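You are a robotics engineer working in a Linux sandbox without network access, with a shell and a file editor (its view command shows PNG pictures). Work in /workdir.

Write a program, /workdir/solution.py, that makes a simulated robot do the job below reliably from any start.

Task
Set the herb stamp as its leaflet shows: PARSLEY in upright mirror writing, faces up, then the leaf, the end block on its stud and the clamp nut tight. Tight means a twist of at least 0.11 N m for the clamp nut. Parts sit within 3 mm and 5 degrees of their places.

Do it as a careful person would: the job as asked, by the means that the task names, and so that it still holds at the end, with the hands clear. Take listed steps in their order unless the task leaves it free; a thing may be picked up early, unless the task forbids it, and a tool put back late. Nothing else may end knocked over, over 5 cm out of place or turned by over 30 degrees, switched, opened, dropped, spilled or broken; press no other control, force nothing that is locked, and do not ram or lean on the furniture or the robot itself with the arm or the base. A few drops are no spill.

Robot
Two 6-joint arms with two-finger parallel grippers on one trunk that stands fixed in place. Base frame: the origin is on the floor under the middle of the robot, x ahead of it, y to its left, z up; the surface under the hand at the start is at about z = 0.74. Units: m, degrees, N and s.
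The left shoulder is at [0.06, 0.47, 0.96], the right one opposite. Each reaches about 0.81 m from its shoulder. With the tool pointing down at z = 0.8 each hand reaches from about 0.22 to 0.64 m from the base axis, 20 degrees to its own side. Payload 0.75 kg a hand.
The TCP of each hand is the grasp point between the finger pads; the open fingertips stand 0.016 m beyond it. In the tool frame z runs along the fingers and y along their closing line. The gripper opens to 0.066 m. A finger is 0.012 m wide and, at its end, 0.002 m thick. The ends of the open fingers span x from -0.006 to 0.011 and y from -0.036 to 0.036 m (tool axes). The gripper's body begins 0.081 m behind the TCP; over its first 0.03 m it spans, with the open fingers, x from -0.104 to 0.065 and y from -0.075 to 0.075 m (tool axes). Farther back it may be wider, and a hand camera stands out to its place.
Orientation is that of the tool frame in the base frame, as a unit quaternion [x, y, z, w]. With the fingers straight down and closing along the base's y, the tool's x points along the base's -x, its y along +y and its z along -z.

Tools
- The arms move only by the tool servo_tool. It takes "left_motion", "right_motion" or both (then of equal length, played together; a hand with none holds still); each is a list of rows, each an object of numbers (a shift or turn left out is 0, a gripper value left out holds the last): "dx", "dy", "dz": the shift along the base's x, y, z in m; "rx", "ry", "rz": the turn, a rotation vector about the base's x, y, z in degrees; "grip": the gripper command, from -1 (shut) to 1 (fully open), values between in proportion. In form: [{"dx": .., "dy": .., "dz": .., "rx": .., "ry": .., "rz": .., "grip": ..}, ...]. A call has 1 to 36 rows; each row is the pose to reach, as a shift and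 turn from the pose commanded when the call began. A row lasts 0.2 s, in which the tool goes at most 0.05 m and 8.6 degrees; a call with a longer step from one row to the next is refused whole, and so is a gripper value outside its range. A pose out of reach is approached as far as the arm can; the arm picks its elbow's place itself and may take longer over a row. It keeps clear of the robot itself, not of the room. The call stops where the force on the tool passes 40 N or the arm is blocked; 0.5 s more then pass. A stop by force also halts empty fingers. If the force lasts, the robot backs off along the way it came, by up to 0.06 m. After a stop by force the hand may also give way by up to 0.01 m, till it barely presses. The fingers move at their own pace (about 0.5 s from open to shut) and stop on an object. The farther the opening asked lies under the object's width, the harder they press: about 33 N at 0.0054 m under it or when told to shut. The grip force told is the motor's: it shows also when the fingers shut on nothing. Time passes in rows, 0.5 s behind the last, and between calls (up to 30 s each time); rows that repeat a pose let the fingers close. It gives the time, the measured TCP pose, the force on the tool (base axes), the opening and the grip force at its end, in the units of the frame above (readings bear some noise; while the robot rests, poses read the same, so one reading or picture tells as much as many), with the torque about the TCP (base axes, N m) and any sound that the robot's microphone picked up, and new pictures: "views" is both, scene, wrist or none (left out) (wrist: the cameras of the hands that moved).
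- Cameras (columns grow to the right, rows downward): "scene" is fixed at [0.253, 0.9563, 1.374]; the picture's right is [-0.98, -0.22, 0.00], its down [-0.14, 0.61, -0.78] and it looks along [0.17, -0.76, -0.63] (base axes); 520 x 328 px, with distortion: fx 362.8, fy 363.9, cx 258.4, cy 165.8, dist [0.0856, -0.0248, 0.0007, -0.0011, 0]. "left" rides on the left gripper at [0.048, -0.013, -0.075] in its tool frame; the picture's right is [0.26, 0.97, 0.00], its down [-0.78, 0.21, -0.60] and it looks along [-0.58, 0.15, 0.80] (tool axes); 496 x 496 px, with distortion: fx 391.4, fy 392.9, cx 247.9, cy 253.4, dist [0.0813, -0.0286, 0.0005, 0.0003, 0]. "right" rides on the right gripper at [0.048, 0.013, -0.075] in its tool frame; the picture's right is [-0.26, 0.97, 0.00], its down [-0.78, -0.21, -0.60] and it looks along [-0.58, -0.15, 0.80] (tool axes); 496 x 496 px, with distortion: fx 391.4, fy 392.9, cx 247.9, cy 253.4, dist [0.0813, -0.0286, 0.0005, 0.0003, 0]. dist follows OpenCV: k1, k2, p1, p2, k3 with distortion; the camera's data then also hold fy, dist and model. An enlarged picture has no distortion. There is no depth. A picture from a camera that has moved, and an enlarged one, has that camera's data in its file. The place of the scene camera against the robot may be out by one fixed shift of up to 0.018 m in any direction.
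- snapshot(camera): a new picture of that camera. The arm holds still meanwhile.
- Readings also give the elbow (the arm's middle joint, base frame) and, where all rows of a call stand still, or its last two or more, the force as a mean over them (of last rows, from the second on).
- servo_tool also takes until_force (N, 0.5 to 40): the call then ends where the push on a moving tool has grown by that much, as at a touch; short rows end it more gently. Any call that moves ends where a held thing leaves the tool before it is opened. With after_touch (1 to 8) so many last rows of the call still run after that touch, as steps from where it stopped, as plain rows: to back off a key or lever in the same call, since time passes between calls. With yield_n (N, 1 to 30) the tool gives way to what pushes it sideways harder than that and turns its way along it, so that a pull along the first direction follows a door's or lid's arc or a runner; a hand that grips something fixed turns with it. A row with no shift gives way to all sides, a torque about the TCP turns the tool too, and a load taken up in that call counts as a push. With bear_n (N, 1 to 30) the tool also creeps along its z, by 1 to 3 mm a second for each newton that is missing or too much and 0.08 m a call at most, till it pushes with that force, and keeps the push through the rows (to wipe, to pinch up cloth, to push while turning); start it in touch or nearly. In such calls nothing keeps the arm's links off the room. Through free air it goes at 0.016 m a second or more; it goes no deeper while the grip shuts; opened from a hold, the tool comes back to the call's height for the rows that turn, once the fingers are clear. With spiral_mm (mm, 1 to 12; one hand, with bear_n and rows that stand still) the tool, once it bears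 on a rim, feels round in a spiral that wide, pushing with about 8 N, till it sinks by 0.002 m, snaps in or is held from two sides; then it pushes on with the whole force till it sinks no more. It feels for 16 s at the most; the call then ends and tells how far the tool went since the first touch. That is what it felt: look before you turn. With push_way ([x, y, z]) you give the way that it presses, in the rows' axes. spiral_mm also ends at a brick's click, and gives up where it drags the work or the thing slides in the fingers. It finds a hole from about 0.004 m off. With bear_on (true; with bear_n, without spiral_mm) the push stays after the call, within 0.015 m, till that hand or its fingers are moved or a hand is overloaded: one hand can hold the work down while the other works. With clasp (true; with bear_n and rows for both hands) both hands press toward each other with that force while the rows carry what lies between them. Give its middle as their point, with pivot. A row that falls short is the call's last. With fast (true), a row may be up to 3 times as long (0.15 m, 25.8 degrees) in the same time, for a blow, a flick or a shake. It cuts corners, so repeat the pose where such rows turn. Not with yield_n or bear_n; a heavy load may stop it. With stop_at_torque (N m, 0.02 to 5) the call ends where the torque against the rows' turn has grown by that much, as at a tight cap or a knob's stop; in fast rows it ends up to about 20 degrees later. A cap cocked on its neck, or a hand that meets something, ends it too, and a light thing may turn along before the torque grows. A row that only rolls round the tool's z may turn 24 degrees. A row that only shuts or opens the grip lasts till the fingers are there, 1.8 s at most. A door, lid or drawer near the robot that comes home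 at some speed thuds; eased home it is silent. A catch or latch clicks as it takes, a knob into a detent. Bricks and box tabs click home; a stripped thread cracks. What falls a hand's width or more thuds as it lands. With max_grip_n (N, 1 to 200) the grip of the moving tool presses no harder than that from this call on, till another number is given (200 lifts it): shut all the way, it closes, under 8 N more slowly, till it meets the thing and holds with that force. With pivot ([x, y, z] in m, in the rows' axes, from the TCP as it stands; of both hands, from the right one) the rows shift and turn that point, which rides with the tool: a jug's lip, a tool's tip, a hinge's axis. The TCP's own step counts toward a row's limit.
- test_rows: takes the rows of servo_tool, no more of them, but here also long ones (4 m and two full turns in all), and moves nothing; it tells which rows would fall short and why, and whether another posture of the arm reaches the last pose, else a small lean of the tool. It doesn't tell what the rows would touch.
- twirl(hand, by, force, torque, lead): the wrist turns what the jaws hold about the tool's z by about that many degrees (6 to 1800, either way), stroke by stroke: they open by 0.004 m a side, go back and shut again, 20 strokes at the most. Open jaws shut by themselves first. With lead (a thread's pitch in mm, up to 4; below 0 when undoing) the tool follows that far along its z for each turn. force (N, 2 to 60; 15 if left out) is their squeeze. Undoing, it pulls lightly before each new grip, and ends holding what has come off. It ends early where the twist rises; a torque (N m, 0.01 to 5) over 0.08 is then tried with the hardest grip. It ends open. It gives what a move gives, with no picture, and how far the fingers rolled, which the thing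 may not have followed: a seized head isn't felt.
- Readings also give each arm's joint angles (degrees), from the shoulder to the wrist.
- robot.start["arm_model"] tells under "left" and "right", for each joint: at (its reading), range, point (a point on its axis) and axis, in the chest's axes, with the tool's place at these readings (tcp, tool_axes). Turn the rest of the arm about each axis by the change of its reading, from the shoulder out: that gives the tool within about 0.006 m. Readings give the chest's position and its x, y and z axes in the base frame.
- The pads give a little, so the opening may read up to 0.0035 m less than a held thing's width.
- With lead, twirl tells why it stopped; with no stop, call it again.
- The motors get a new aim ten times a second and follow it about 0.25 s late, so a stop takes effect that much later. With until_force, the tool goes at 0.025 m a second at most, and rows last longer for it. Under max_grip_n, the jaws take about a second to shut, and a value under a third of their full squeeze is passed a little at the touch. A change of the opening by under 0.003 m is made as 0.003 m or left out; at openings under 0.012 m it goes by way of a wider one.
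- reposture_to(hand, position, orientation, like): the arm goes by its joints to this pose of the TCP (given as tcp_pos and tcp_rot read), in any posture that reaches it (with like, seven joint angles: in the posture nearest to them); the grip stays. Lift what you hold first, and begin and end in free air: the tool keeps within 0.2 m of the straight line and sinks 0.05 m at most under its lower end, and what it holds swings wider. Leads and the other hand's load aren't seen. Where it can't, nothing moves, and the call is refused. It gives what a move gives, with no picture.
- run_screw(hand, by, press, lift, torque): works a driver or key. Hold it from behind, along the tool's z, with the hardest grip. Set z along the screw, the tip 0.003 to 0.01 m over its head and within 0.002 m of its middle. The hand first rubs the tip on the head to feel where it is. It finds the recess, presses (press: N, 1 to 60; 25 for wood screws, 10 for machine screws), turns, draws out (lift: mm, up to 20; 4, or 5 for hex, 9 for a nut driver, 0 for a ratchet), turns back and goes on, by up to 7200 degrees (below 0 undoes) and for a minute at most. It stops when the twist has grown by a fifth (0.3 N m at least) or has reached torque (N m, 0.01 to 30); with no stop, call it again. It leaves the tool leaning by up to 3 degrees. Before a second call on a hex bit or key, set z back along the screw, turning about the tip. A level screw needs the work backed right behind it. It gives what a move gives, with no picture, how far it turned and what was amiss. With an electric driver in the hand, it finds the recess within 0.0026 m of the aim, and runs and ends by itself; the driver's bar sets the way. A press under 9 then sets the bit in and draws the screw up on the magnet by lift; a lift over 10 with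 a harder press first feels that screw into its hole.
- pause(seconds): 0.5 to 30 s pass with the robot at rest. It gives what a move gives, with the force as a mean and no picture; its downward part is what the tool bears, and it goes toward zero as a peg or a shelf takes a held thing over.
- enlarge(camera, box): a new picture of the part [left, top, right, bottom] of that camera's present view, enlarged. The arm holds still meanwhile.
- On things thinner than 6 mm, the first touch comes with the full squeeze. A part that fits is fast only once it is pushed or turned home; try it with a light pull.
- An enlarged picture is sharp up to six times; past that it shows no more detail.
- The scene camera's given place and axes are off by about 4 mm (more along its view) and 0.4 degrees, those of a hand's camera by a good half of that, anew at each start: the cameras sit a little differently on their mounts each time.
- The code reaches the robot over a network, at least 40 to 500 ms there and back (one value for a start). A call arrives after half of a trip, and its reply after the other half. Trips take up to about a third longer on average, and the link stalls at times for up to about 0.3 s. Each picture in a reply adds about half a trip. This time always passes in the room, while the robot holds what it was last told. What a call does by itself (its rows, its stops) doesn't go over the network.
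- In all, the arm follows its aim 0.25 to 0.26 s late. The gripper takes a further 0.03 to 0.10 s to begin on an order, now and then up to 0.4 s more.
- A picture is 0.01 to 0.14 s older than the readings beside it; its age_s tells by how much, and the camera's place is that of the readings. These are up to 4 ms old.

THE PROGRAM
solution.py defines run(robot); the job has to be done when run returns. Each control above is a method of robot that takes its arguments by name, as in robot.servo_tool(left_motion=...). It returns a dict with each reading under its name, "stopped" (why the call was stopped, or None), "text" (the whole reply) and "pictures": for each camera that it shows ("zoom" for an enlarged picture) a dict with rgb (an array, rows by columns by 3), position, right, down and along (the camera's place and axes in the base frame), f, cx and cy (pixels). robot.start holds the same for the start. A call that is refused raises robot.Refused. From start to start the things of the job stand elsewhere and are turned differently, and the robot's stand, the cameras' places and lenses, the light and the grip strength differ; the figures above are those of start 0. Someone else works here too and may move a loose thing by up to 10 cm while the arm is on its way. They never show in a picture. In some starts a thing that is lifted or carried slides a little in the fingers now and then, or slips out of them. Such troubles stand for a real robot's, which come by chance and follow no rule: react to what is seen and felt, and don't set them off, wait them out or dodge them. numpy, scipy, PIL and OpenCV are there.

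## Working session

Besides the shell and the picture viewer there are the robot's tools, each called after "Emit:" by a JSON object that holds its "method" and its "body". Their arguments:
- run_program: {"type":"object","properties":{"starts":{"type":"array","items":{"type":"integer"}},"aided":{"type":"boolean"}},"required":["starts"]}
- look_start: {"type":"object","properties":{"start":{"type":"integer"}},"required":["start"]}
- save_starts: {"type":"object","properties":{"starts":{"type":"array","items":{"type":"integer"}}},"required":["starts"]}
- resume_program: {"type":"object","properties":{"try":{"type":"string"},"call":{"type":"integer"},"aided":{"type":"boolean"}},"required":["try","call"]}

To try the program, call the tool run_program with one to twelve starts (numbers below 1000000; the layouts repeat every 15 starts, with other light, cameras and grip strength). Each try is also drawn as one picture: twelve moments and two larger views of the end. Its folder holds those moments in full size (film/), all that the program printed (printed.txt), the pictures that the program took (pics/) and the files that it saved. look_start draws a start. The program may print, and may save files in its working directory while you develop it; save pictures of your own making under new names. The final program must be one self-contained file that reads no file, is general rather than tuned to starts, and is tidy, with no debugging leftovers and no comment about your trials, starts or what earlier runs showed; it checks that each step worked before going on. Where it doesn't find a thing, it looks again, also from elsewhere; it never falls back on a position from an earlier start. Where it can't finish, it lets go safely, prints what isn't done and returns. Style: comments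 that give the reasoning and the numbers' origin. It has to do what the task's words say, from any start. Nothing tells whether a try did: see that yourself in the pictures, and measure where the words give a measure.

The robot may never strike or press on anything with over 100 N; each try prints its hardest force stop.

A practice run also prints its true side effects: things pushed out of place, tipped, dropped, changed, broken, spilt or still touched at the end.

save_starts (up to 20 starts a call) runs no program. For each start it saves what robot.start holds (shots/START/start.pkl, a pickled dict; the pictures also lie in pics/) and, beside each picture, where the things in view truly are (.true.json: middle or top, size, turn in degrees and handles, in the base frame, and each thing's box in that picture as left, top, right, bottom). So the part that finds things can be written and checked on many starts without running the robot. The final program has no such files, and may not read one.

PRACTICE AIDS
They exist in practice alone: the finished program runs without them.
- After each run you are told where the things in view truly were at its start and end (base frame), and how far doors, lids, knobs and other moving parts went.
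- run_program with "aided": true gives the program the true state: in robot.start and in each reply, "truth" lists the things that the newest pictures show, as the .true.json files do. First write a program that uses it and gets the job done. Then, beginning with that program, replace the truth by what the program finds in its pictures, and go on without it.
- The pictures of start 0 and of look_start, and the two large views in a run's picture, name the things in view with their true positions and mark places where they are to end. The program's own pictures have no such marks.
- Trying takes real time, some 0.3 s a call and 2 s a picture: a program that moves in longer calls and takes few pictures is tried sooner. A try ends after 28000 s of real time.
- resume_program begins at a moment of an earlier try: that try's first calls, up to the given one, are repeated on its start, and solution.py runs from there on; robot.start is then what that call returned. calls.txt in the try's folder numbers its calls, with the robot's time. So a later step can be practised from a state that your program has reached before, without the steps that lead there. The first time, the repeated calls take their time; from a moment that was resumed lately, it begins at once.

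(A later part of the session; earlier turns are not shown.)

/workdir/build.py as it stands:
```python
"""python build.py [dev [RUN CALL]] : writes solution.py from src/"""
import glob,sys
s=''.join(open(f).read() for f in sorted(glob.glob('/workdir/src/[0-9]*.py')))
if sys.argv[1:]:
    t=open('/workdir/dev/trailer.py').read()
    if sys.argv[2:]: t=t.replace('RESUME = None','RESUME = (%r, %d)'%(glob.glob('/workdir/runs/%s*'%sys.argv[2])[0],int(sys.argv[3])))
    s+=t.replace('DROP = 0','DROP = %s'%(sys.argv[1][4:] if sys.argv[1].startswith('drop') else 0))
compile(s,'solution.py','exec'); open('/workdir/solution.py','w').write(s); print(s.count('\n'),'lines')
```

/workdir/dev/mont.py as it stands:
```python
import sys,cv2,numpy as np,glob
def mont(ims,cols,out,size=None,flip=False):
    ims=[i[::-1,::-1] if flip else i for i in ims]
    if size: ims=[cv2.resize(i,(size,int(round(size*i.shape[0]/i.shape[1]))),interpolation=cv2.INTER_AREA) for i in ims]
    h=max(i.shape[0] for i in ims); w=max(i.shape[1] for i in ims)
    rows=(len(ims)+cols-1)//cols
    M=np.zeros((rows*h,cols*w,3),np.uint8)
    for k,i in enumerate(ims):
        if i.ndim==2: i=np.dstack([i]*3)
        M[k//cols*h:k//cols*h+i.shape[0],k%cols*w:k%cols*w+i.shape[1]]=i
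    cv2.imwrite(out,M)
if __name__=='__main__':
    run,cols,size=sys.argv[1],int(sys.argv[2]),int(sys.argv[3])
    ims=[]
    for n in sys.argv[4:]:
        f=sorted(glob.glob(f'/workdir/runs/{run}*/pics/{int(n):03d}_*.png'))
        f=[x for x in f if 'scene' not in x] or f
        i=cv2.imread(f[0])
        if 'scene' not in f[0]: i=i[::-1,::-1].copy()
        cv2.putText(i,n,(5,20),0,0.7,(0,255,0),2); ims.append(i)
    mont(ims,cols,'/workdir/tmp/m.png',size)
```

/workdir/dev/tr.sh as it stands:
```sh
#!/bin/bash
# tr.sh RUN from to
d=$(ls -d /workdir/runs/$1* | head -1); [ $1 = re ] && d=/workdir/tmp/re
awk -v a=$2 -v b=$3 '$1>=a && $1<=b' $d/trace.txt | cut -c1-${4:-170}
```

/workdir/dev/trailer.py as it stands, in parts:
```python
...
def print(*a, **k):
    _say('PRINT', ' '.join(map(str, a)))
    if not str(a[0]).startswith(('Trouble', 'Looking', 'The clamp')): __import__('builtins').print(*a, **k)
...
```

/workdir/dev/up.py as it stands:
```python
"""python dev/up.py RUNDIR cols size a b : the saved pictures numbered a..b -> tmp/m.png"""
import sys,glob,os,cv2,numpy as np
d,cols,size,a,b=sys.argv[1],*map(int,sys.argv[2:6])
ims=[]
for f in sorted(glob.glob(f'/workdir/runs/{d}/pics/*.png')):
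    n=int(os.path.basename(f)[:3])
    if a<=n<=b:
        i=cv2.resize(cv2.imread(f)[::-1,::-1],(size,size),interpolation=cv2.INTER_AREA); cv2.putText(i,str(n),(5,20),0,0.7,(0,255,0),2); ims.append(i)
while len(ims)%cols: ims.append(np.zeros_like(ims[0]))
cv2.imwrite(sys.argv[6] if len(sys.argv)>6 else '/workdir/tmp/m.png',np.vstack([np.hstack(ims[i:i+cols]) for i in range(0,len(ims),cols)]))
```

```bash
cd /workdir; python dev/up.py 068_start532 7 215 1 104 tmp/m1.png; grep -n "def survey\|def seek\|def look_round\|def watch\|def sweep" solution.py; sed -n 1,125p src/90_job.py
```

```text
2059:    def survey(self, height, radius, bar=GOOD_MERIT):
2096:    def look_round(self, thing, near, radius, bar=GOOD_MERIT):
2105:    def seek(self, thing):
2117:    def watch(self, hand, thing, radius, view=None):
2124:    def watch_again(self, hand, thing, radius, view=None):
2289:    def watch_holder(self, radius):


# ---------------------------------------------------------------------------------------------
# Looking about, and handling things
# ---------------------------------------------------------------------------------------------

class Worker:
    def __init__(self, robot):
        self.hands = [Hand(robot, side) for side in ("left", "right")]
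        self.bench, self.calibration = Bench(), Calibration(self.hands)
        self.planner = Planner(self.bench, self.hands)
        # By how much the pads give, as read on the last block.
        self.give = 1.0

    def park(self, hand):
        """Takes the hand out of the other's way and out of its sight."""
        place = tool((260, np.sign(hand.shoulder[1]) * 600, HIGH), 0)
        if np.linalg.norm(hand.pose[:3, 3] - place[:3, 3]) > 40:
            hand.travel(place)

    def travel(self, hand, target, opening=None):
        for other in self.hands:
            if other is not hand:
                self.park(other)
        hand.travel(target, opening)

    def look_over(self, near, radius, height, hands=None):
        """Pictures that together show the table within radius of that point."""
        shots = []
        for hand, pose in self.planner.lookouts(near, radius, height, hands or self.hands):
            self.travel(hand, pose, FULL_OPENING)
            shots.append((hand, hand.shoot()))
        return shots

    def calibrate(self, shots):
        for hand, shot in shots:
            view = hand.develop(shot)
            for fit in self.bench.standing(view):
                self.calibration.add(view, fit, self.bench.blocks[fit.shape.name])
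        if shots and self.calibration.sightings:
            self.calibration.solve()

    def more_landmarks(self, hand):
        """A hand that has seen too few blocks to know its tilt also looks at the nearest ones."""
        places = sorted(self.calibration.places.values(), key=lambda place: flat_distance(place, hand.shoulder))
        if not places or np.diag(hand.offset_doubt)[3:5].max() < 0.9 ** 2:
            return []
        return self.look_over(np.mean(places[:4], axis=0), 190, HIGH, [hand])

    def survey(self, height, radius, bar=GOOD_MERIT):
        """Finds everything on the table. The first time, it also calibrates cameras and arms."""
        bench, shots = self.bench, self.look_over(MIDDLE, radius, height)
        if bench.floor is None:
            for hand in self.hands:
                hand.calibrate_camera([shot for taker, shot in shots if taker is hand])
            self.calibrate(shots)
            for hand in self.hands:
                self.calibrate(self.more_landmarks(hand))
        views = [hand.develop(shot) for hand, shot in shots]
        for name in bench.in_pockets:
            bench.find(bench.blocks[name], views, MIDDLE, radius, (STANDING,))
        loose = [thing for thing in (bench.holder, *bench.parts) if not thing.in_place]
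        # All that stands is found first, so that none of it is taken for something fallen.
        loose = [thing for thing in loose if not bench.find(thing, views, MIDDLE, radius, (STANDING,))]
        # Fallen blocks look alike, so one that was seen lying keeps its name.
        loose = [thing for thing in loose if thing.lost or thing.upright]
        for thing in loose:
            thing.lost = True
        if bench.floor is None:
            bench.find_thumb_nuts(views)
        for thing in loose:
            self.find_fallen(thing, views, radius, bar)
        bench.floor = Floor(views, bench.known())

    def find_fallen(self, thing, views, radius, bar):
        """From afar, much can pass for a fallen thing, so the likeliest places get a closer look.
        Tools can pass for the end block even then, so it is believed only as far as it can tumble."""
        anywhere = thing.pose is None or isinstance(thing.shape, Block)
        near, radius, places = (MIDDLE, radius, []) if anywhere else (thing.middle, 280, [])
        for fit in self.bench.candidates(thing, views, near, radius, FALLEN, FAIR_MERIT - 0.1):
            place = middle_of(fit.shape, fit.pose)
            if len(places) < 3 and all(flat_distance(place, other) > 40 for other in places):
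                places.append(place)
                if self.look_round(thing, place, 40, bar):
                    return

    def look_round(self, thing, near, radius, bar=GOOD_MERIT):
        """Looks for a thing near a point. One that isn't face up takes more views to tell."""
        views = []
        for span, height, postures in ((130, HIGH - 25, (STANDING,)), (200, HIGH, (STANDING, FALLEN, LEANING))):
            views += [hand.develop(shot) for hand, shot in self.look_over(near, span, height)]
            if self.bench.find(thing, views, near, min(span, radius), postures, bar):
                return True
        return False

    def seek(self, thing):
        """Looks for a thing round where it was, then all over the table, and then again with less
        demand on what is seen."""
        print("Looking for the", thing.name)
        for height, radius, bar in ((HIGH - 25, MOST, GOOD_MERIT), (HIGH + 15, WHOLE, FAIR_MERIT)):
            if thing.pose is not None and self.look_round(thing, thing.middle, 200, bar):
                return
            self.survey(height, radius, bar)
            if not thing.lost:
                return
        raise Defeat(f"the {thing.name} is nowhere to be seen")

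    def watch(self, hand, thing, radius, view=None):
        """Looks at the thing from where the hand is."""
        view = view or hand.look()
        if not self.bench.follow(view, thing, radius, hand.screens):
            thing.lost = True
            raise Trouble(f"the {thing.name} is not where it was")

    def watch_again(self, hand, thing, radius, view=None):
        """The same, for a move that was planned on the thing's being within radius of its place."""
        before = thing.pose
        self.watch(hand, thing, radius, view)
        if np.linalg.norm(apply(before, thing.corners) - thing.box(), axis=1).max() > 2 * radius:
            raise Trouble(f"the {thing.name} lies otherwise than it seemed to")

    def take(self, thing, grasp):
        hand = grasp.hand
        self.planner.failed.append(grasp.pose(thing))
        self.travel(hand, backed(grasp.pose(thing), HOVER), grasp.opening)
```

View /workdir/tmp/m1.png

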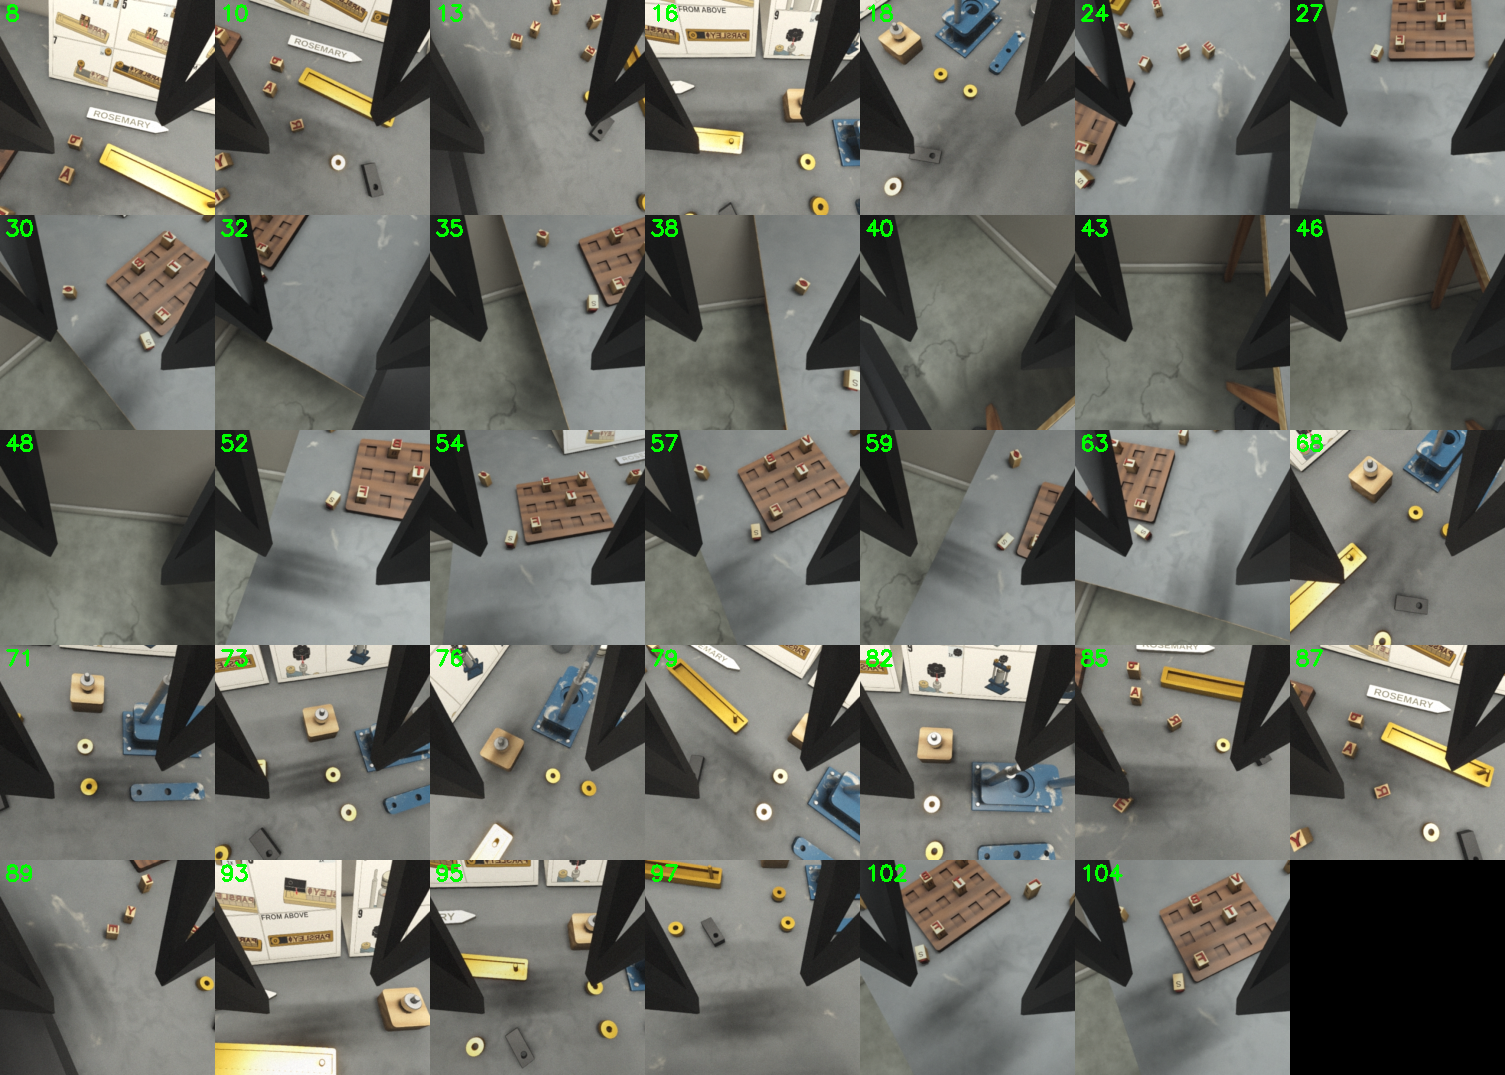

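```bash
cd /workdir; python build.py dev; cat dev/ctx.py; cat dev/replay.py | head -40; grep -n "class Tumbler" -A135 solution.py; grep -n "def map" -B3 -A45 solution.py
```

```text
2677 lines
"""helpers: replay a run up to a call, keeping the job and all views"""
import glob,sys,pickle,os,io,contextlib
sys.path.insert(0,'/workdir/dev')
exec(compile(''.join(open(f).read() for f in sorted(glob.glob('/workdir/src/[0-9]*.py')))+open('/workdir/dev/trailer.py').read(),'/workdir/solution.py','exec'))
from mont import mont
from builtins import print as say
def load(run): return pickle.load(open(glob.glob('/workdir/runs/%s*'%run)[0]+'/log.pkl','rb'))
class Fake:
    Refused=RuntimeError
    def __init__(s,start): s.start=start
def shots_of(L,hands):
    out={}
    for i,(n,k,r) in enumerate(L):
        for h in hands:
            if n=='servo_tool' and h.side in r.get('pictures',{}):
                h.read(r); out[i]=(h,(r['pictures'][h.side]['rgb'],h.joints,h.opening))
    return out
def prepared(run):
    """job with calibrated hands, and a function for the view of each call"""
    L=load(run); _D.update(out=open(os.devnull,'w'),dir='/workdir/tmp/re'); _D['rec']=type('R',(),dict(log=[0],truth={}))()
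    job=Job(Fake(L[0][2])); S=shots_of(L,job.hands); f='/workdir/tmp/cal_%s.pkl'%run
    first=[i for i in S if S[i][0].forward(S[i][1][1])[2,3]>940]; first=[i for k,i in enumerate(first) if i==sorted(S)[k]]
    if os.path.exists(f):
        for h,v in zip(job.hands,pickle.load(open(f,'rb'))): h.mount,h.gains,h.offsets=v
    else:
        for h in job.hands: h.calibrate_camera([S[i][1] for i in first if S[i][0] is h])
        job.calibrate([S[i] for i in first]); pickle.dump([(h.mount,h.gains,h.offsets) for h in job.hands],open(f,'wb'))
    return job,L,first,lambda i:S[i][0].develop(S[i][1])
def truth_at(L,i):
    T={}
    for n,k,r in L[:i+1]:
        for t in r.get('truth') or []: T[t['name']]=t
    return T
def drawn(view,fit,tag='',screens=()):
    _overlay(view,fit,screens,'x'); im=cv2.imread(_D['dir']+'/fits/x.jpg'); cv2.putText(im,tag,(4,50),0,0.9,(0,255,255),2); return im
fmt=_fmt; D=_D
"""python replay.py RUN : runs the present sources against that run's log; trace in /workdir/tmp/re"""
import glob,sys,pickle
exec(compile(''.join(open(f).read() for f in sorted(glob.glob('/workdir/src/[0-9]*.py')))+open('/workdir/dev/trailer.py').read(),'/workdir/solution.py','exec'))
run(None,pickle.load(open(glob.glob('/workdir/runs/%s*'%sys.argv[1])[0]+'/log.pkl','rb')),'/workdir/tmp/re')
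698:class Tumbler:
699-    """Finds bare blocks that lie any way, by trying every turn at every place in all views at once."""
700-    # Pixels per millimetre, the pixels that take in half a block's diagonal, and the side in
701-    # millimetres of a piece of table that is small enough to be seen from one direction.
702-    scale, half, tile = 0.8, 17, 34
703-
704-    def __init__(self):
705-        # A block at rest lies on a face or on an edge, so one of its axes is level.
706-        arc = np.radians(np.arange(0, 90, 11.25))
707-        ups = [np.roll((np.cos(angle), np.sin(angle), 0), k) for k in range(3) for angle in arc]
708-        self.turns = np.array([turn(EZ * yaw) @ turn(swing(up, EZ)) for up in ups for yaw in range(0, 360, 10)])
709-        size, rows = np.array([*Block.high[:2], Block.body / 2]), []
710-        for k, si, sj in itertools.product(range(3), (-1, 1), (-1, 1)):
711-            along, ni, nj = np.roll(np.eye(3), -k, 0) * [[1], [si], [sj]]
712-            rows += [(size * (ni + nj) + t * along, along, ni, nj) for t in np.arange(1.5 - size[k], size[k] - 1, 1.6)]
713-        # For each turn: the edge points with their directions and their two faces' normals, points
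714-        # that fill the body, and how far the lowest corner is under the middle.
715-        self.edges = np.einsum("tij,pkj->ktpi", self.turns, np.array(rows)).astype(np.float32)
716-        self.core = np.einsum("tij,pj->tpi", self.turns, size * list(itertools.product((-0.6, 0, 0.6), repeat=3)))
717-        self.depth = np.abs(self.turns[:, 2]) @ size
718-
719-    def templates(self, axes):
720-        """For a far camera with these axes, what each turn shows: its edge field and its filling."""
721-        def scatter(points, values):
722-            column, row = np.moveaxis(np.round(points[..., :2] * self.scale).astype(int) + self.half, -1, 0)
723-            cells = (np.arange(len(points))[:, None] * side + row) * side + column
724-            sums = np.bincount(cells.ravel(), values.ravel(), len(points) * side ** 2)
725-            return sums.reshape(len(points), -1).astype(np.float32)
726-
727-        (at, along, ni, nj), core, side = self.edges @ axes.astype(np.float32), self.core @ axes, 2 * self.half + 1
728-        facing = (ni[..., 2] < -0.1).astype(int) + (nj[..., 2] < -0.1)
729-        weight = np.choose(facing, (0, 1.0, 0.5)) * np.linalg.norm(along[..., :2], axis=2)
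730-        weight /= weight.sum(1, keepdims=True)
731-        twice = 2 * np.arctan2(along[..., 1], along[..., 0])
732-        return np.hstack([scatter(at, -weight * np.cos(twice)), scatter(at, -weight * np.sin(twice)),
733-                          scatter(core, np.full(core.shape[:2], 1 / core.shape[1]))])
734-
735-    def scores(self, view, wood, middles):
736-        """How well the view shows each turn at each of these places, give or take a pixel."""
737-        patch = view.patch((middles.min(0) + middles.max(0)) / 2, 60, 2 * self.scale)
738-        rays = patch.eye + 300 * patch.ray(np.dstack(np.meshgrid(*map(np.arange, patch.clear.shape))))
739-        # A block has its outline's edges, and is wooden and plain within.
740-        field = edge_field(patch.rgb)
741-        fill = 0.6 * (sample(wood, view.project(rays)) - 1) - 0.3 * np.linalg.norm(field, axis=2) + 0.1
742-        maps = blur(np.dstack([field, fill]), 1.6)
743-        windows = np.lib.stride_tricks.sliding_window_view(
744-            (maps * patch.clear[..., None])[::2, ::2].astype(np.float32), (2 * self.half + 1,) * 2, (0, 1))
745-        cells = np.clip(np.round(patch.project(middles) / 2).astype(int) - self.half, 1, len(windows) - 2)
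746-        low, high = cells.min(0) - 1, cells.max(0) + 2
747-        windows = windows[low[1]:high[1], low[0]:high[0]]
748-        scores = windows.reshape(-1, windows[0, 0].size) @ self.templates(patch.pose[:3, :3]).T
749-        scores = maximum_filter(scores.reshape(*windows.shape[:2], -1), (3, 3, 1))
750-        return scores[cells[:, 1] - low[1], cells[:, 0] - low[0]]
751-
752-    def guesses(self, views, woods, middles):
753-        """The likeliest poses with their middles among those given. woods tell for each view
754-        where it shows wood that may be the block's. Going strip by strip saves memory."""
755-        strips = middles[:, 1] // (4 * self.tile)
756-        found = [pair for strip in np.unique(strips) for pair in self.scored(views, woods, middles[strips == strip])]
757-        return [pose for _, pose in sorted(found, key=lambda pair: -pair[0])]
758-
759-    def scored(self, views, woods, middles):
760-        """The three best poses in each tile that looks wooden, with their scores."""
761-        shown, votes = [], 0
762-        for view, wood in zip(views, woods):
763-            uv, way = view.project(middles), unit(view.eye - middles)
764-            shown.append((sample(cv2.erode(view.clear, disc(10), borderValue=0), uv) > 0.99) & (way[:, 2] > 0.55))
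765-            votes = votes + shown[-1] * sample(blur(wood, 5), uv)
766-        wooden = votes > 0.6 * np.maximum(np.sum(shown, 0), 1)
767-        middles, shown, found = middles[wooden], np.array(shown)[:, wooden], []
768-        tiles = middles[:, :2] // self.tile @ (1000, 1)
769-        for inside in (tiles == tile for tile in np.unique(tiles)):
770-            total = sum(shows[:, None] * self.scores(view, wood, middles[inside])
771-                        for view, wood, shows in zip(views, woods, shown[:, inside]) if shows.any())
772-            total /= shown[:, inside].sum(0)[:, None] + 0.5
773-            # One view doesn't tell the height, so a block is taken to lie on the table if it can.
774-            gap = middles[inside, 2:] - self.depth - TABLE
775-            total -= 0.001 * np.abs(gap) + (gap < -5)
776-            for _ in range(3):
777-                place, k = np.unravel_index(total.argmax(), total.shape)
778-                found.append((total[place, k], frame(self.turns[k], middles[inside][place]) @ shift(z=-Block.body / 2)))
779-                total[:, (np.abs(np.einsum("tij,ij->tj", self.turns, self.turns[k])) > 0.94).all(1)] = 0
780-        return found
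781-
782-
783-def resting(shape, up):
784-    """The shape's pose on the table, over the origin, when its direction up points upward."""
785-    R = turn(swing(up, EZ))
786-    box = corners(shape.low, shape.high) @ R.T
787-    return frame(R, (*-box.mean(0)[:2], TABLE - box[:, 2].min()))
788-
789-
790-def middle_of(shape, pose):
791-    return apply(pose, (shape.low + shape.high) / 2)
792-
793-
794-def close_up(view, shape, pose, margin=15):
795-    """The part of the view round the shape, enlarged so that its edges are a few pixels wide."""
796-    middle = middle_of(shape, pose)
797-    if shape is HOLDER:
798-        return view
799-    return view.patch(middle, np.linalg.norm(shape.high - shape.low) / 2 + margin,
800-                      np.clip(1.5 * view.scale_at(middle), 1.5, 4.5))
801-
802-
803-def track(view, shape, pose, slack, radius, screens=()):
804-    """The best fit of a shape that may have shifted by up to radius from that pose."""
805-    patch, middle = close_up(view, shape, pose, radius + 8), middle_of(shape, pose)
806-    edges, _ = seen_edges(patch, shape, pose, 1.5 * shape.step, screens)
807-    starts = [pose]
808-    if len(edges) >= 12:
809-        points, _, normal = edges_in_picture(patch, pose, edges)
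810-        twice = np.c_[normal[:, 0] ** 2 - normal[:, 1] ** 2, 2 * normal.prod(1)]
811-        field = blur(edge_field(patch.rgb) * patch.clear[..., None], 1.5)
812-        across = turn(swing(view.pose[:3, 2], middle - view.eye)) @ view.pose[:3, :2]
813-        shifts = around((0, 0), radius, 1.6).xy.reshape(-1, 2) @ across.T
814-        scores = (sample(field, patch.project(points + shifts[:, None])) * twice).sum((1, 2))
815-        for _ in range(3):
816-            best = shifts[scores.argmax()]
817-            scores[np.linalg.norm(shifts - best, axis=1) < 2.5] = -np.inf
818-            starts.append(shift(*best) @ pose)
819-    fits = [fit_shape(patch, shape, start, slack, pose, screens=screens) for start in starts]
820-    return max(fits, key=lambda fit: (fit.borne_out, fit.support * min(fit.seen, 0.5 + 0.2 * fit.seen)))
821-
822-
823-# ---------------------------------------------------------------------------------------------
824-# The arms
825-# ---------------------------------------------------------------------------------------------
826-
827-DOWN = np.diag([-1.0, 1.0, -1.0])
828-# Link lengths and joint ranges from robot.start["arm_model"]. The joints are: base, shoulder,
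829-# elbow, forearm roll, wrist pitch and tool roll, the three rolls signed alike for both arms.
830-ELBOW, FOREARM, HAND = np.array([59.55, 0.0, 300.0]), 300.0, 199.8
831-UPPER_ARM = np.linalg.norm(ELBOW)
832-STRAIGHT = turn(EY * 90)
833-JOINT_LOW = np.array([-172, -100, 22, -110, 6, -172])
186-        r, g, b = np.log(blur(self.rgb, 0.7) + 10).transpose(2, 0, 1)
187-        return {"r-g": r - g, "g-b": g - b, "light": (r + g + b) / 3}
188-
189:    def map(self, name):
190-        """One of the tones, or how much each pixel looks like one of the STUFFS, from 0 to 1."""
191-        return STUFFS[name](*self.tones().values()) if name in STUFFS else self.tones()[name]
192-
193-
194-def bleached(light):
195-    """Wood and brass that face a lamp lose their colour as they near white."""
196-    return np.maximum(light - 5.3, 0)
197-
198-
199-# Of the logarithms of red over green, green over blue, and brightness, with bounds read off the
200-# hands' pictures. The blocks' wood is yellower than the letter board's, and paler than brass.
201-STUFFS = {
202-    "red": lambda rg, gb, light: ramp(rg - 0.7 * np.maximum(gb, 0), 0.15, 0.5),
203-    "wood": lambda rg, gb, light: (ramp(rg + gb + 2.2 * bleached(light), 0.12, 0.3)
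204-                                   * ramp(gb - rg, -0.08, -0.02) * ramp(gb - rg, 0.45, 0.28)),
205-    "brass": lambda rg, gb, light: ramp(gb + 2.5 * bleached(light), 0.15, 0.6),
206-    "steel": lambda rg, gb, light: ramp(np.abs(rg) + np.abs(gb), 0.25, 0.1) * ramp(light, 5.4, 5.0),
207-}
208-
209-
210-# ---------------------------------------------------------------------------------------------
211-# Fitting a shape's edges to a picture
212-# ---------------------------------------------------------------------------------------------
213-
214-# An edge is the RIM of a thing against what lies behind it, a CREASE between two of its faces,
215-# the outline of a red GLYPH, the lip of a dark HOLE, the holder's STUD, or an END of the holder.
216-RIM, CREASE, GLYPH, HOLE, STUD, END = KINDS = range(6)
217-# For each kind, more than this share is found of edges that are there, and less of others.
218-BARS = (0.0, 0.0, 0.42, 0.42, 0.42, 0.33)
219-# Brightness and two colour differences; the latter count more, as shadows leave them alone.
220-CHANNELS = np.array([[0.33, 0.8, 0.0], [0.34, -0.8, 0.8], [0.33, 0.0, -0.8]], np.float32)
221-
222-
223-def edge_points(at, along, outward, kind):
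224-    """Edges are held as rows of: place (3), direction (3), the way out of the thing (3), kind."""
225-    at = np.atleast_2d(at)
226-    columns = [np.broadcast_to(v, at.shape) for v in (at, along, outward)]
227-    return np.hstack(columns + [np.full((len(at), 1), kind)])
228-
229-
230-def line_edge(a, b, outward, kind, step):
231-    a, b = np.asarray(a, float), np.asarray(b, float)
232-    count = max(1, int(round(np.linalg.norm(b - a) / step)))
233-    share = (np.arange(count)[:, None] + 0.5) / count
234-    return edge_points(a + (b - a) * share, unit(b - a), outward, kind)
```

Emit:
{"method": "run_program", "body": {"starts": [532], "aided": true}}

```text
start 532: the program ran to its end; ended at 1264 s after 493 calls; force stops 0; side effects: none; picture: runs/069_start532/film.png
truly, at the start (base frame, m): stamp holder middle [0.564, -0.29, 0.758], turned 82.0 degrees; letter e block middle [0.331, -0.143, 0.755], turned 56.0 degrees; letter s block middle [0.471, 0.164, 0.751], turned 70.0 degrees; letter a block middle [0.523, -0.143, 0.755], turned -93.0 degrees; letter p block middle [0.579, -0.133, 0.755], turned 1.0 degrees; leaf block middle [0.651, 0.208, 0.755], turned 134.0 degrees; letter y block middle [0.38, -0.125, 0.755], turned -42.0 degrees; letter r block middle [0.473, -0.216, 0.755], turned -145.0 degrees; letter l block middle [0.449, -0.077, 0.755], turned -6.0 degrees; end block middle [0.43, -0.374, 0.748], turned 29.0 degrees; clamp nut middle [0.436, -0.308, 0.746], turned 119.0 degrees; letter f block middle [0.487, 0.113, 0.763], turned -90.0 degrees; letter t block middle [0.539, 0.029, 0.763], turned -90.0 degrees; letter board middle [0.539, 0.05, 0.746], turned -90.0 degrees; thumb nut middle [0.444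, -0.52, 0.747], turned -90.0 degrees; letter b block middle [0.591, 0.071, 0.763], turned -90.0 degrees
truly, at the end (base frame, m): stamp holder middle [0.529, -0.367, 0.758], turned 81.0 degrees; letter e block middle [0.529, -0.368, 0.763], turned 81.0 degrees; letter s block middle [0.535, -0.334, 0.763], turned 81.0 degrees; letter a block middle [0.54, -0.301, 0.763], turned 81.0 degrees; letter p block middle [0.543, -0.284, 0.763], turned 81.0 degrees; leaf block middle [0.523, -0.403, 0.763], turned 81.0 degrees; letter y block middle [0.526, -0.385, 0.763], turned 80.0 degrees; letter r block middle [0.537, -0.318, 0.763], turned 81.0 degrees; letter l block middle [0.532, -0.351, 0.763], turned 81.0 degrees; end block middle [0.518, -0.437, 0.756], turned 81.0 degrees; clamp nut middle [0.516, -0.449, 0.77], turned -174.0 degrees; bridge bar middle [0.439, -0.655, 0.746], turned -87.0 degrees; thumb nut middle [0.444, -0.52, 0.747], turned -90.0 degrees; thumb nut middle [0.514, -0.51, 0.747], turned -90.0 degrees; press screw middle [0.619, -0.51, 0.776], turned -90.0 degrees; clover die middle [0.459, -0.89, 0.747], turned -90.0 degrees
The stamp is set, and the clamp nut took a twist of 0.20 N m.
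calls 494 sim 1263 real 585 cpu 201
```

```bash
cd /workdir; bash dev/tr.sh 069 0 70 170 | grep -v "^ *[0-9]* *(servo\|travel\|go " | tail -50; sed -n 150,192p solution.py; grep -n "def develop" -A22 solution.py; grep -n "def plainness" -A25 solution.py; cat runs/068_start532/pics/052_left.json | head -c 900
```

```text
  31     move l [296.5 428.4 980.0|y-10.0 l20.0] off [-0.9  0.2  0.3] F [-0.9  0.6 -0.8] w66.0
  33     move l [550.1 470.1 980.0|y-25.0 l20.0] off [0.6 1.5 0.7] F [ 3.9 -0.8  0.7] w66.0
  35     move l [520.5 637.7 980.0|y-5.0 l20.0] off [-0.9 -1.4  1.7] F [-2.5 -2.3 -2. ] w66.0
  36    offsets left [ 0.1 -0.3  0.1  0.4  0.   0.7] [0.3 0.3 0.5 0.3 0.5 0.4]
  36    offsets right [ 0.2 -0.6  0.7 -2.2 -1.4 -1.6] [0.4 0.4 0.5 0.5 0.6 0.4]
  36   more_landmarks left
  36    offsets left [ 0.1 -0.3  0.1  0.4  0.   0.7] [0.3 0.3 0.5 0.3 0.5 0.4]
  36    offsets right [ 0.2 -0.6  0.7 -2.2 -1.4 -1.6] [0.4 0.4 0.5 0.5 0.6 0.4]
  36   more_landmarks right
  36    offsets left [ 0.1 -0.3  0.1  0.4  0.   0.7] [0.3 0.3 0.5 0.3 0.5 0.4]
  36    offsets right [ 0.2 -0.6  0.7 -2.2 -1.4 -1.6] [0.4 0.4 0.5 0.5 0.6 0.4]
  36   find_fallen S (15) 610.00 0.68
  36    look_round S [ 580.7 -513.8  773. ] 40 0.68
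  36     look_over [ 580.7 -513.8  773. ] 130 955.00
  37       move l [260.0 600.0 980.0|y-0.0 l0.0] off [0.  0.4 0.9] F [ 1.6 -0.4  0. ] w66.0
  38       move r [493.4 -393.5 955.0|y-40.0 l20.0] off [-1.1 -0.1  0.6] F [ 1.2  0.3 -0.3] w66.0
  40       move r [444.2 -537.6 955.0|y15.0 l20.0] off [-0.2 -0.6 -0.1] F [ 1.4  0.5 -0.1] w66.0
  41     look_over [ 580.7 -513.8  773. ] 200 980.00
  42       move r [500.1 -469.9 980.0|y-0.0 l20.0] off [-0.7 -0.3  0.5] F [-3.7  0.8 -1.5] w66.0
  44       move r [550.1 -469.9 980.0|y-50.0 l20.0] off [-1.1  0.   2.2] F [-4.7 -0.1 -0.8] w66.0
  47       move r [450.1 -469.9 980.0|y50.0 l20.0] off [ 0.1 -0.   0.7] F [2.8 0.2 0.6] w66.0
  49       move r [542.7 -555.0 980.0|y15.0 l20.0] off [ 1.  -0.2 -2.3] F [ 1.7 -0.5  0.1] w66.0
  50    look_round S [ 749.2 -463.   758.9] 40 0.68
  50     look_over [ 749.2 -463.   758.9] 130 955.00
  51       move r [550.1 -469.9 955.0|y25.0 l20.0] off [ 0.6 -0.8  4. ] F [-6.9 -0.4 -1. ] w66.0
  53       move r [520.5 -637.5 955.0|y5.0 l20.0] off [-0.8  0.5 -2.6] F [-4.1  0.5 -1.5] w66.0
  54     look_over [ 749.2 -463.   758.9] 200 980.00
  55       move r [542.7 -384.8 980.0|y35.0 l20.0] off [-0.2 -0.5 -1.5] F [-5.  -1.2 -0.7] w66.0
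  57       move r [550.1 -469.9 980.0|y25.0 l20.0] off [ 0.6 -0.8  0.6] F [-5.3  0.9 -2.1] w66.0
  59       move r [520.5 -637.5 980.0|y5.0 l20.0] off [-1.  -0.5 -1.4] F [-4.1  0.  -1. ] w66.0
  60   find_fallen clamp nut (15) 610.00 0.68
  60  holder [ 567.2 -294.7  750.4] y82 up1.0 true [ 564 -290  758] y82 t0
  60  P [ 586.2 -136.2  752. ] y0 up1.0 true [ 579 -133  755] y1 t0
  60  A [ 528.6 -146.1  753.8] y-93 up1.0 true [ 523 -143  755] y-93 t0
  60  R [ 476.6 -220.5  755.9] y-145 up1.0 true [ 473 -216  755] y-145 t0
  60  S None  true [471 164 751] y70 t90
  60  L [454.2 -80.6 750. ] y-3 up1.0 true [449 -77 755] y-6 t0
  60  E [ 335.1 -145.1  753.7] y57 up1.0 true [ 331 -143  755] y56 t0
  60  Y [ 383.7 -129.4  753.4] y-42 up1.0 true [ 380 -125  755] y-42 t0
  60  leaf [656.2 208.8 752.4] y135 up1.0 true [651 208 755] y134 t0
  60  end block [ 432.1 -378.6  749.6] y28 up1.0 true [ 430 -374  748] y29 t0
  60  clamp nut None  true [ 436 -308  746] y119 t0
  60  seek S
  60   PRINT Looking for the S
  60    survey 955.00 610.00 0.68
  60     look_over [520.  90. 740.] 610.00 955.00
  62       move r [358.9 -219.2 955.0|y15.0 l20.0] off [-1.1 -0.3  0.7] F [-0.8  0.3 -0.8] w66.0
  64       move r [484.5 -224.9 955.0|y30.0 l20.0] off [-0.1 -0.5  0.9] F [-0.7 -0.2 -0.1] w66.0
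  66       move r [246.5 -247.7 955.0|y75.0 l20.0] off [-0.4 -0.8 -0.3] F [-0.5 -0.5  0.2] w66.0
  69       move r [591.9 -376.1 955.0|y10.0 l5.0] off [ 0.2 -1.3  1.2] F [-5.5 -0.8 -1.3] w66.0
    def ray(self, uv):
        uv = (np.asarray(uv, float) - self.centre) / self.f
        return unit(np.concatenate([uv, np.ones_like(uv[..., :1])], -1) @ self.pose[:3, :3].T)

    def on_level(self, uv, z):
        """Where the rays through uv meet the height z."""
        way = self.ray(uv)
        return self.eye + way * (z - self.eye[2]) / np.minimum(way[..., 2:], -0.05)

    def scale_at(self, point):
        """Pixels per millimetre."""
        return self.f / np.linalg.norm(point - self.eye)

    def shows(self, points):
        return sample(self.clear, self.project(points)) > 0.99

    def patch(self, point, radius, scale):
        """The view turned toward the point and cut to that radius, at so many pixels per mm."""
        axes = turn(swing(self.pose[:3, 2], point - self.eye)) @ self.pose[:3, :3]
        half = int(radius * scale)
        patch = View(None, scale * np.linalg.norm(point - self.eye), (half, half),
                     frame(axes, self.eye), None)
        lens = [np.array([[v.f, 0, v.centre[0]], [0, v.f, v.centre[1]], [0, 0, 1]])
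                for v in (self, patch)]
        warp = lens[0] @ self.pose[:3, :3].T @ axes @ np.linalg.inv(lens[1])
        shrink = self.scale_at(point) / scale
        source = blur(self.rgb, 0.4 * shrink) if shrink > 1.5 else self.rgb
        size, flags = (2 * half + 1,) * 2, cv2.INTER_LINEAR | cv2.WARP_INVERSE_MAP
        patch.rgb = cv2.warpPerspective(source, warp, size, flags=flags,
                                        borderMode=cv2.BORDER_REPLICATE)
        patch.clear = cv2.warpPerspective(self.clear, warp, size, flags=flags)
        return patch

    @functools.lru_cache(maxsize=4)
    def tones(self):
        """They take 3 MB, so they are kept only for the views that were last asked."""
        r, g, b = np.log(blur(self.rgb, 0.7) + 10).transpose(2, 0, 1)
        return {"r-g": r - g, "g-b": g - b, "light": (r + g + b) / 3}

    def map(self, name):
        """One of the tones, or how much each pixel looks like one of the STUFFS, from 0 to 1."""
        return STUFFS[name](*self.tones().values()) if name in STUFFS else self.tones()[name]

1185:    def develop(self, shot):
1186-        rgb, joints, opening = shot
1187-        view = View(self.undistorted(rgb) * self.gains, self.f, self.centre,
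1188-                    self.forward(joints + self.offsets) @ self.mount, self.clear_of_fingers(opening))
1189-        view.hand, view.joints = self, joints
1190-        return view
1191-
1192-    def look(self):
1193-        return self.develop(self.shoot())
1194-
1195-    def calibrate_camera(self, shots):
1196-        """Takes the white balance from the grey table and the camera's seat from the open fingers.
1197-
1198-        In the mean of several pictures the room blurs away and the fingers stay sharp."""
1199-        mean = sum(self.undistorted(shot[0]) for shot in shots) / len(shots)
1200-        upper = slice(self.size[1] // 2)
1201-        table = np.median(mean[upper][self.clear_of_fingers(FULL_OPENING, 20)[upper] > 0], axis=0)
1202-        self.gains = (table.mean() / table).astype(np.float32)
1203-        view, fingers = View(mean, self.f, self.centre, self.mount, self.inside), OpenFingers()
1204-        light = blur(np.log(mean.mean(2) + 10), 2.0)
1205-
1206-        def contrast(pose):
1207-            _, uv, normal = edges_in_picture(view, pose, edges)
1393:def plainness(views, pose, screens):
1394-    """Whether a bare block's sides are free of edges. A side letter covers up to 0.4 of a side
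1395-    with them, and the stamp that is pictured on the leaflet 0.6 or more."""
1396-    spots = Grid((-0.65, -0.65), (0.65, 0.65), 3.08).points(1).reshape(-1, 3)
1397-    sides = [(np.roll(spots * sign, k, 1), np.roll(EZ * sign, k)) for k in range(3) for sign in (-1, 1)]
1398-    size, found = np.array([*Block.high[:2], Block.body / 2]), [[0.0]]
1399-    for view in views:
1400-        busy = np.linalg.norm(edge_field(view.rgb), axis=2)
1401-        for spots, outward in sides:
1402-            points = apply(pose, spots * size + size * EZ)
1403-            if outward[2] < 1 and angle_between(pose[:3, :3] @ outward, view.eye - points[0]) < 58:
1404-                found.append(sample(busy, view.project(points))[view.shows(points) & ~screened(view, points, screens)])
1405-    return ramp(np.concatenate(found).mean(), 0.75, 0.45)
1406-
1407-
1408-def stray_red(views, middle, poses):
1409-    """The square millimetres of red round a point that aren't the faces of blocks in these poses."""
1410-    face, areas = corners((-9.5, -12, Block.body - 1.5), (9.5, 12, Block.high[2] + 1)), [0.0]
1411-    for patch in (view.patch(middle, 24, 2.0) for view in views):
1412-        red = patch.map("red") * patch.clear
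1413-        for pose in poses:
1414-            paint(red, patch.project(apply(pose, face)), 0)
1415-        areas.append(red.sum() / 2.0 ** 2)
1416-    return sum(areas) / max(len(views), 1)
1417-
1418-
{"position": [0.3219, 0.1214, 1.0422], "right": [-0.2485, 0.9645, 0.0897], "down": [0.9337, 0.2138, 0.287], "along": [0.2576, 0.1551, -0.9537], "f": 391.4, "cx": 247.9, "cy": 253.4, "fy": 392.9, "dist": [0.0813, -0.0286, 0.0005, 0.0003, 0], "model": "radial", "age_s": 0.041}
```

```bash
cd /workdir; cat > dev/_c.py <<'E'
from ctx import *
ims=[]
for n in (27,30,35,52,54,57,59,63):
    rgb=cv2.imread('/workdir/runs/068_start532/pics/%03d_left.png'%n)[...,::-1].astype(np.float32)
    say(n,np.median(rgb.reshape(-1,3),0))
E
cd dev; python _c.py; cd ..; python - <<'E'
import cv2,numpy as np
P={27:(1376-1290,52),30:(147,340-215),35:(593-430,302-215),52:(332-215,498-430),54:(510-430,538-430),57:(755-645,532-430),59:(1005-860,541-430),63:(1142-1075,531-430)}
out=[]
for n,(x,y) in P.items():
    im=cv2.imread('runs/068_start532/pics/%03d_left.png'%n)[::-1,::-1]
    x,y=int(x*496/215),int(y*496/215)
    c=im[y-45:y+45,x-45:x+45]
    b,g,r=np.log(np.median(im[y-8:y+5,x-6:x+6].reshape(-1,3),0)+10)
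    print(n,np.median(im[y-8:y+5,x-6:x+6].reshape(-1,3),0)[::-1],'rg %.2f gb %.2f light %.2f'%(r-g,g-b,(r+g+b)/3), 'table',np.median(im[y+30:y+45,x-20:x+20].reshape(-1,3),0)[::-1])
    out.append(cv2.resize(c,(360,360),interpolation=cv2.INTER_CUBIC))
cv2.imwrite('tmp/m.png',np.vstack([np.hstack(out[:4]),np.hstack(out[4:])]))
E
```

```text
27 [130. 127. 122.]
30 [122. 120. 109.]
35 [116. 114. 102.]
52 [135. 133. 128.]
54 [124. 124. 122.]
57 [125. 123. 113.]
59 [118. 120. 112.]
63 [136. 134. 127.]
27 [199.  197.5 174. ] rg 0.01 gb 0.12 light 5.30 table [139. 144. 143.]
30 [211. 214. 191.] rg -0.01 gb 0.11 light 5.37 table [138. 142. 140.]
35 [208.  207.5 181.5] rg 0.00 gb 0.13 light 5.34 table [143. 147. 146.]
52 [220.  212.  178.5] rg 0.04 gb 0.16 light 5.36 table [120. 124. 122.]
54 [188.5 186.  161.5] rg 0.01 gb 0.13 light 5.24 table [133. 138. 136.]
57 [197. 182. 139.] rg 0.08 gb 0.25 light 5.20 table [119. 123. 122.]
59 [193.5 193.  170. ] rg 0.00 gb 0.12 light 5.27 table [139. 143. 141.]
63 [226.  227.  202.5] rg -0.00 gb 0.11 light 5.43 table [152. 157. 155.]
```

View /workdir/tmp/m.png

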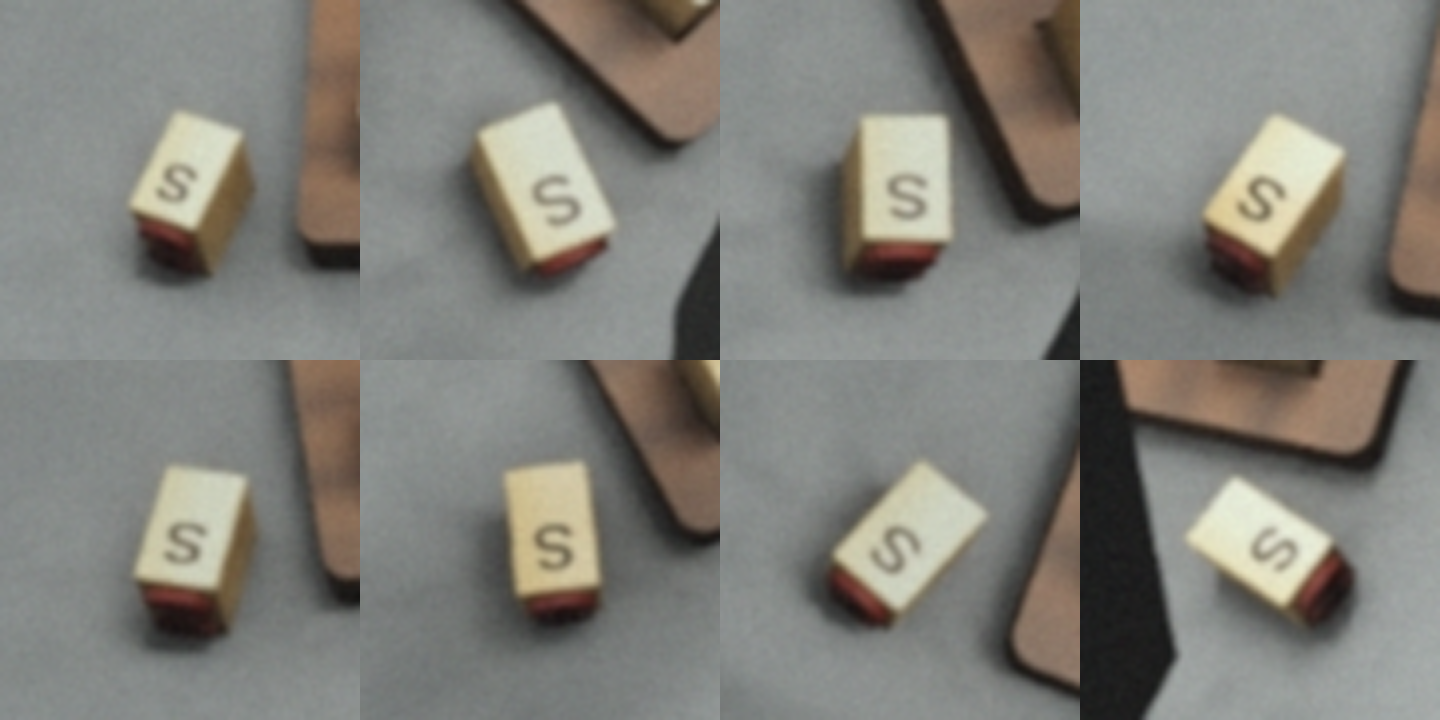

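```bash
cd /workdir; ls runs/*/log.pkl | awk -F/ '{print $2}' | tr '\n' ' '; echo; nproc; free -g | head -2; grep -n '"wood"\|bleached' solution.py; cat dev/tb.py | head -40
```

```text
040_start172 040_start179 040_start188 040_start195 041_start201 041_start202 041_start203 041_start204 041_start205 041_start206 041_start207 041_start208 042_start209 042_start210 042_start211 042_start212 042_start213 042_start214 042_start215 043_start212 044_start213 045_start210 046_start215 047_start215 048_start216 048_start217 048_start218 048_start219 048_start220 048_start221 048_start222 048_start223 049_start224 049_start225 049_start226 049_start227 049_start228 049_start229 049_start230 050_start231 050_start232 050_start233 050_start234 050_start235 050_start236 050_start237 050_start238 051_start232 051_start239 051_start245 051_start247 051_start250 051_start260 051_start262 051_start265 052_start239 052_start243 052_start246 052_start251 052_start253 052_start254 053_start202 053_start215 053_start220 053_start232 053_start235 053_start245 054_start266 054_start267 054_start268 054_start269 054_start271 054_start273 055_start266 055_start267 055_start268 055_start269 055_start271 055_start273 056_start274 056_start275 056_start276 056_start277 056_start278 056_start279 056_start280 056_start281 057_start279 058_start282 058_start283 058_start284 058_start285 058_start286 058_start287 058_start288 058_start289 058_start290 058_start291 060_start304 060_start305 060_start306 060_start307 060_start308 060_start309 060_start310 060_start311 060_start312 060_start313 060_start314 060_start315 061_start316 061_start317 061_start318 061_start319 061_start320 061_start321 061_start322 061_start323 061_start324 061_start325 061_start326 062_start322 062_start327 062_start328 062_start329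 062_start330 062_start331 062_start335 062_start337 062_start340 062_start352 064_start332 064_start333 064_start334 064_start336 064_start338 064_start339 064_start341 064_start342 064_start343 064_start344 064_start346 065_start287 065_start332 065_start345 065_start347 065_start348 065_start349 065_start350 065_start351 065_start354 065_start362 065_start369 069_start532 
2
               total        used        free      shared  buff/cache   available
Mem:               3           0           3           0           0           3
194:def bleached(light):
203:    "wood": lambda rg, gb, light: (ramp(rg + gb + 2.2 * bleached(light), 0.12, 0.3)
205:    "brass": lambda rg, gb, light: ramp(gb + 2.5 * bleached(light), 0.15, 0.6),
417:    stuff, symmetry, step, crease_trust, least_support = "wood", 180, 1.0, 0.3, 0.55
1490:            woods.append(cv2.morphologyEx(np.maximum(view.map("wood"), view.map("red")), cv2.MORPH_CLOSE, disc(3)))
from dd import *
k,n,what=int(sys.argv[1]),int(sys.argv[2]),sys.argv[3]
fs=sorted(glob.glob('/workdir/tmp/sv_0*.pkl')) if what=='sv' else files()
for f in fs[k::n]:
    d,b,th=sample_of(f); t0=time.time()
    if not isinstance(th.shape,Block) or what=='on' and not d['on']: continue
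    extra=[np.array(v[3]['centre'])*1000+d['c']-np.array(d['true']['centre'])*1000 for n_,v in d['things'].items() if v[3] and n_!=d['name'] and n_ in BLOCKS]
    views=sum(d['sets'],[])
    near,r=(MIDDLE,MOST) if what=='sv' else (th.middle,200)
    fits=sorted(b.tumbled(th,views,near,r),key=lambda f:-f.merit)
    e=lambda f:np.linalg.norm(middle_of(BARE_BLOCK,f.pose)-d['c'])
    tr=[f for f in fits if e(f)<14]; fa=[f for f in fits if e(f)>=22 and min(np.linalg.norm(middle_of(BARE_BLOCK,f.pose)-x) for x in extra)>14]
    ri=[f for f in tr if np.abs(np.einsum('ij,ij->j',f.pose[:3,:3],tr[0].pose[:3,:3])).min()<0.9]
    fm=lambda f:'m%.2f e%.0f t%.0f z%.0f'%(f.merit,e(f),angle_between(f.pose[:3,2],EZ),apply(f.pose,corners(Block.low,(8.5,11,27.25)))[:,2].min()-TABLE)
    nr=''
    if tr:
        for v in d['near']:
            th.seen_at(tr[0]); fit=track(v,BARE_BLOCK,th.pose,(12,12,6,2,2,6),12,b.screens(th)); nr+=' %.2f/%.0f'%(fit.support,e(fit))
    say('rank',len([f for f in fa if not tr or f.merit>tr[0].merit]),'%-5s %s t%-3d'%(d['tag'][:5],'ON' if d['on'] else '  ',d['true']['tilt']),'%-20s'%(fm(tr[0]) if tr else 'NONE'),'riv %.2f'%(ri[0].merit if ri else 0),'|| F',fm(fa[0]) if fa else '-','|',nr,'%.0fs'%(time.time()-t0),flush=True)
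    pickle.dump([(f.pose,f.merit) for f in fits],open('/workdir/tmp/tb_%s.pkl'%d['tag'],'wb'))
```

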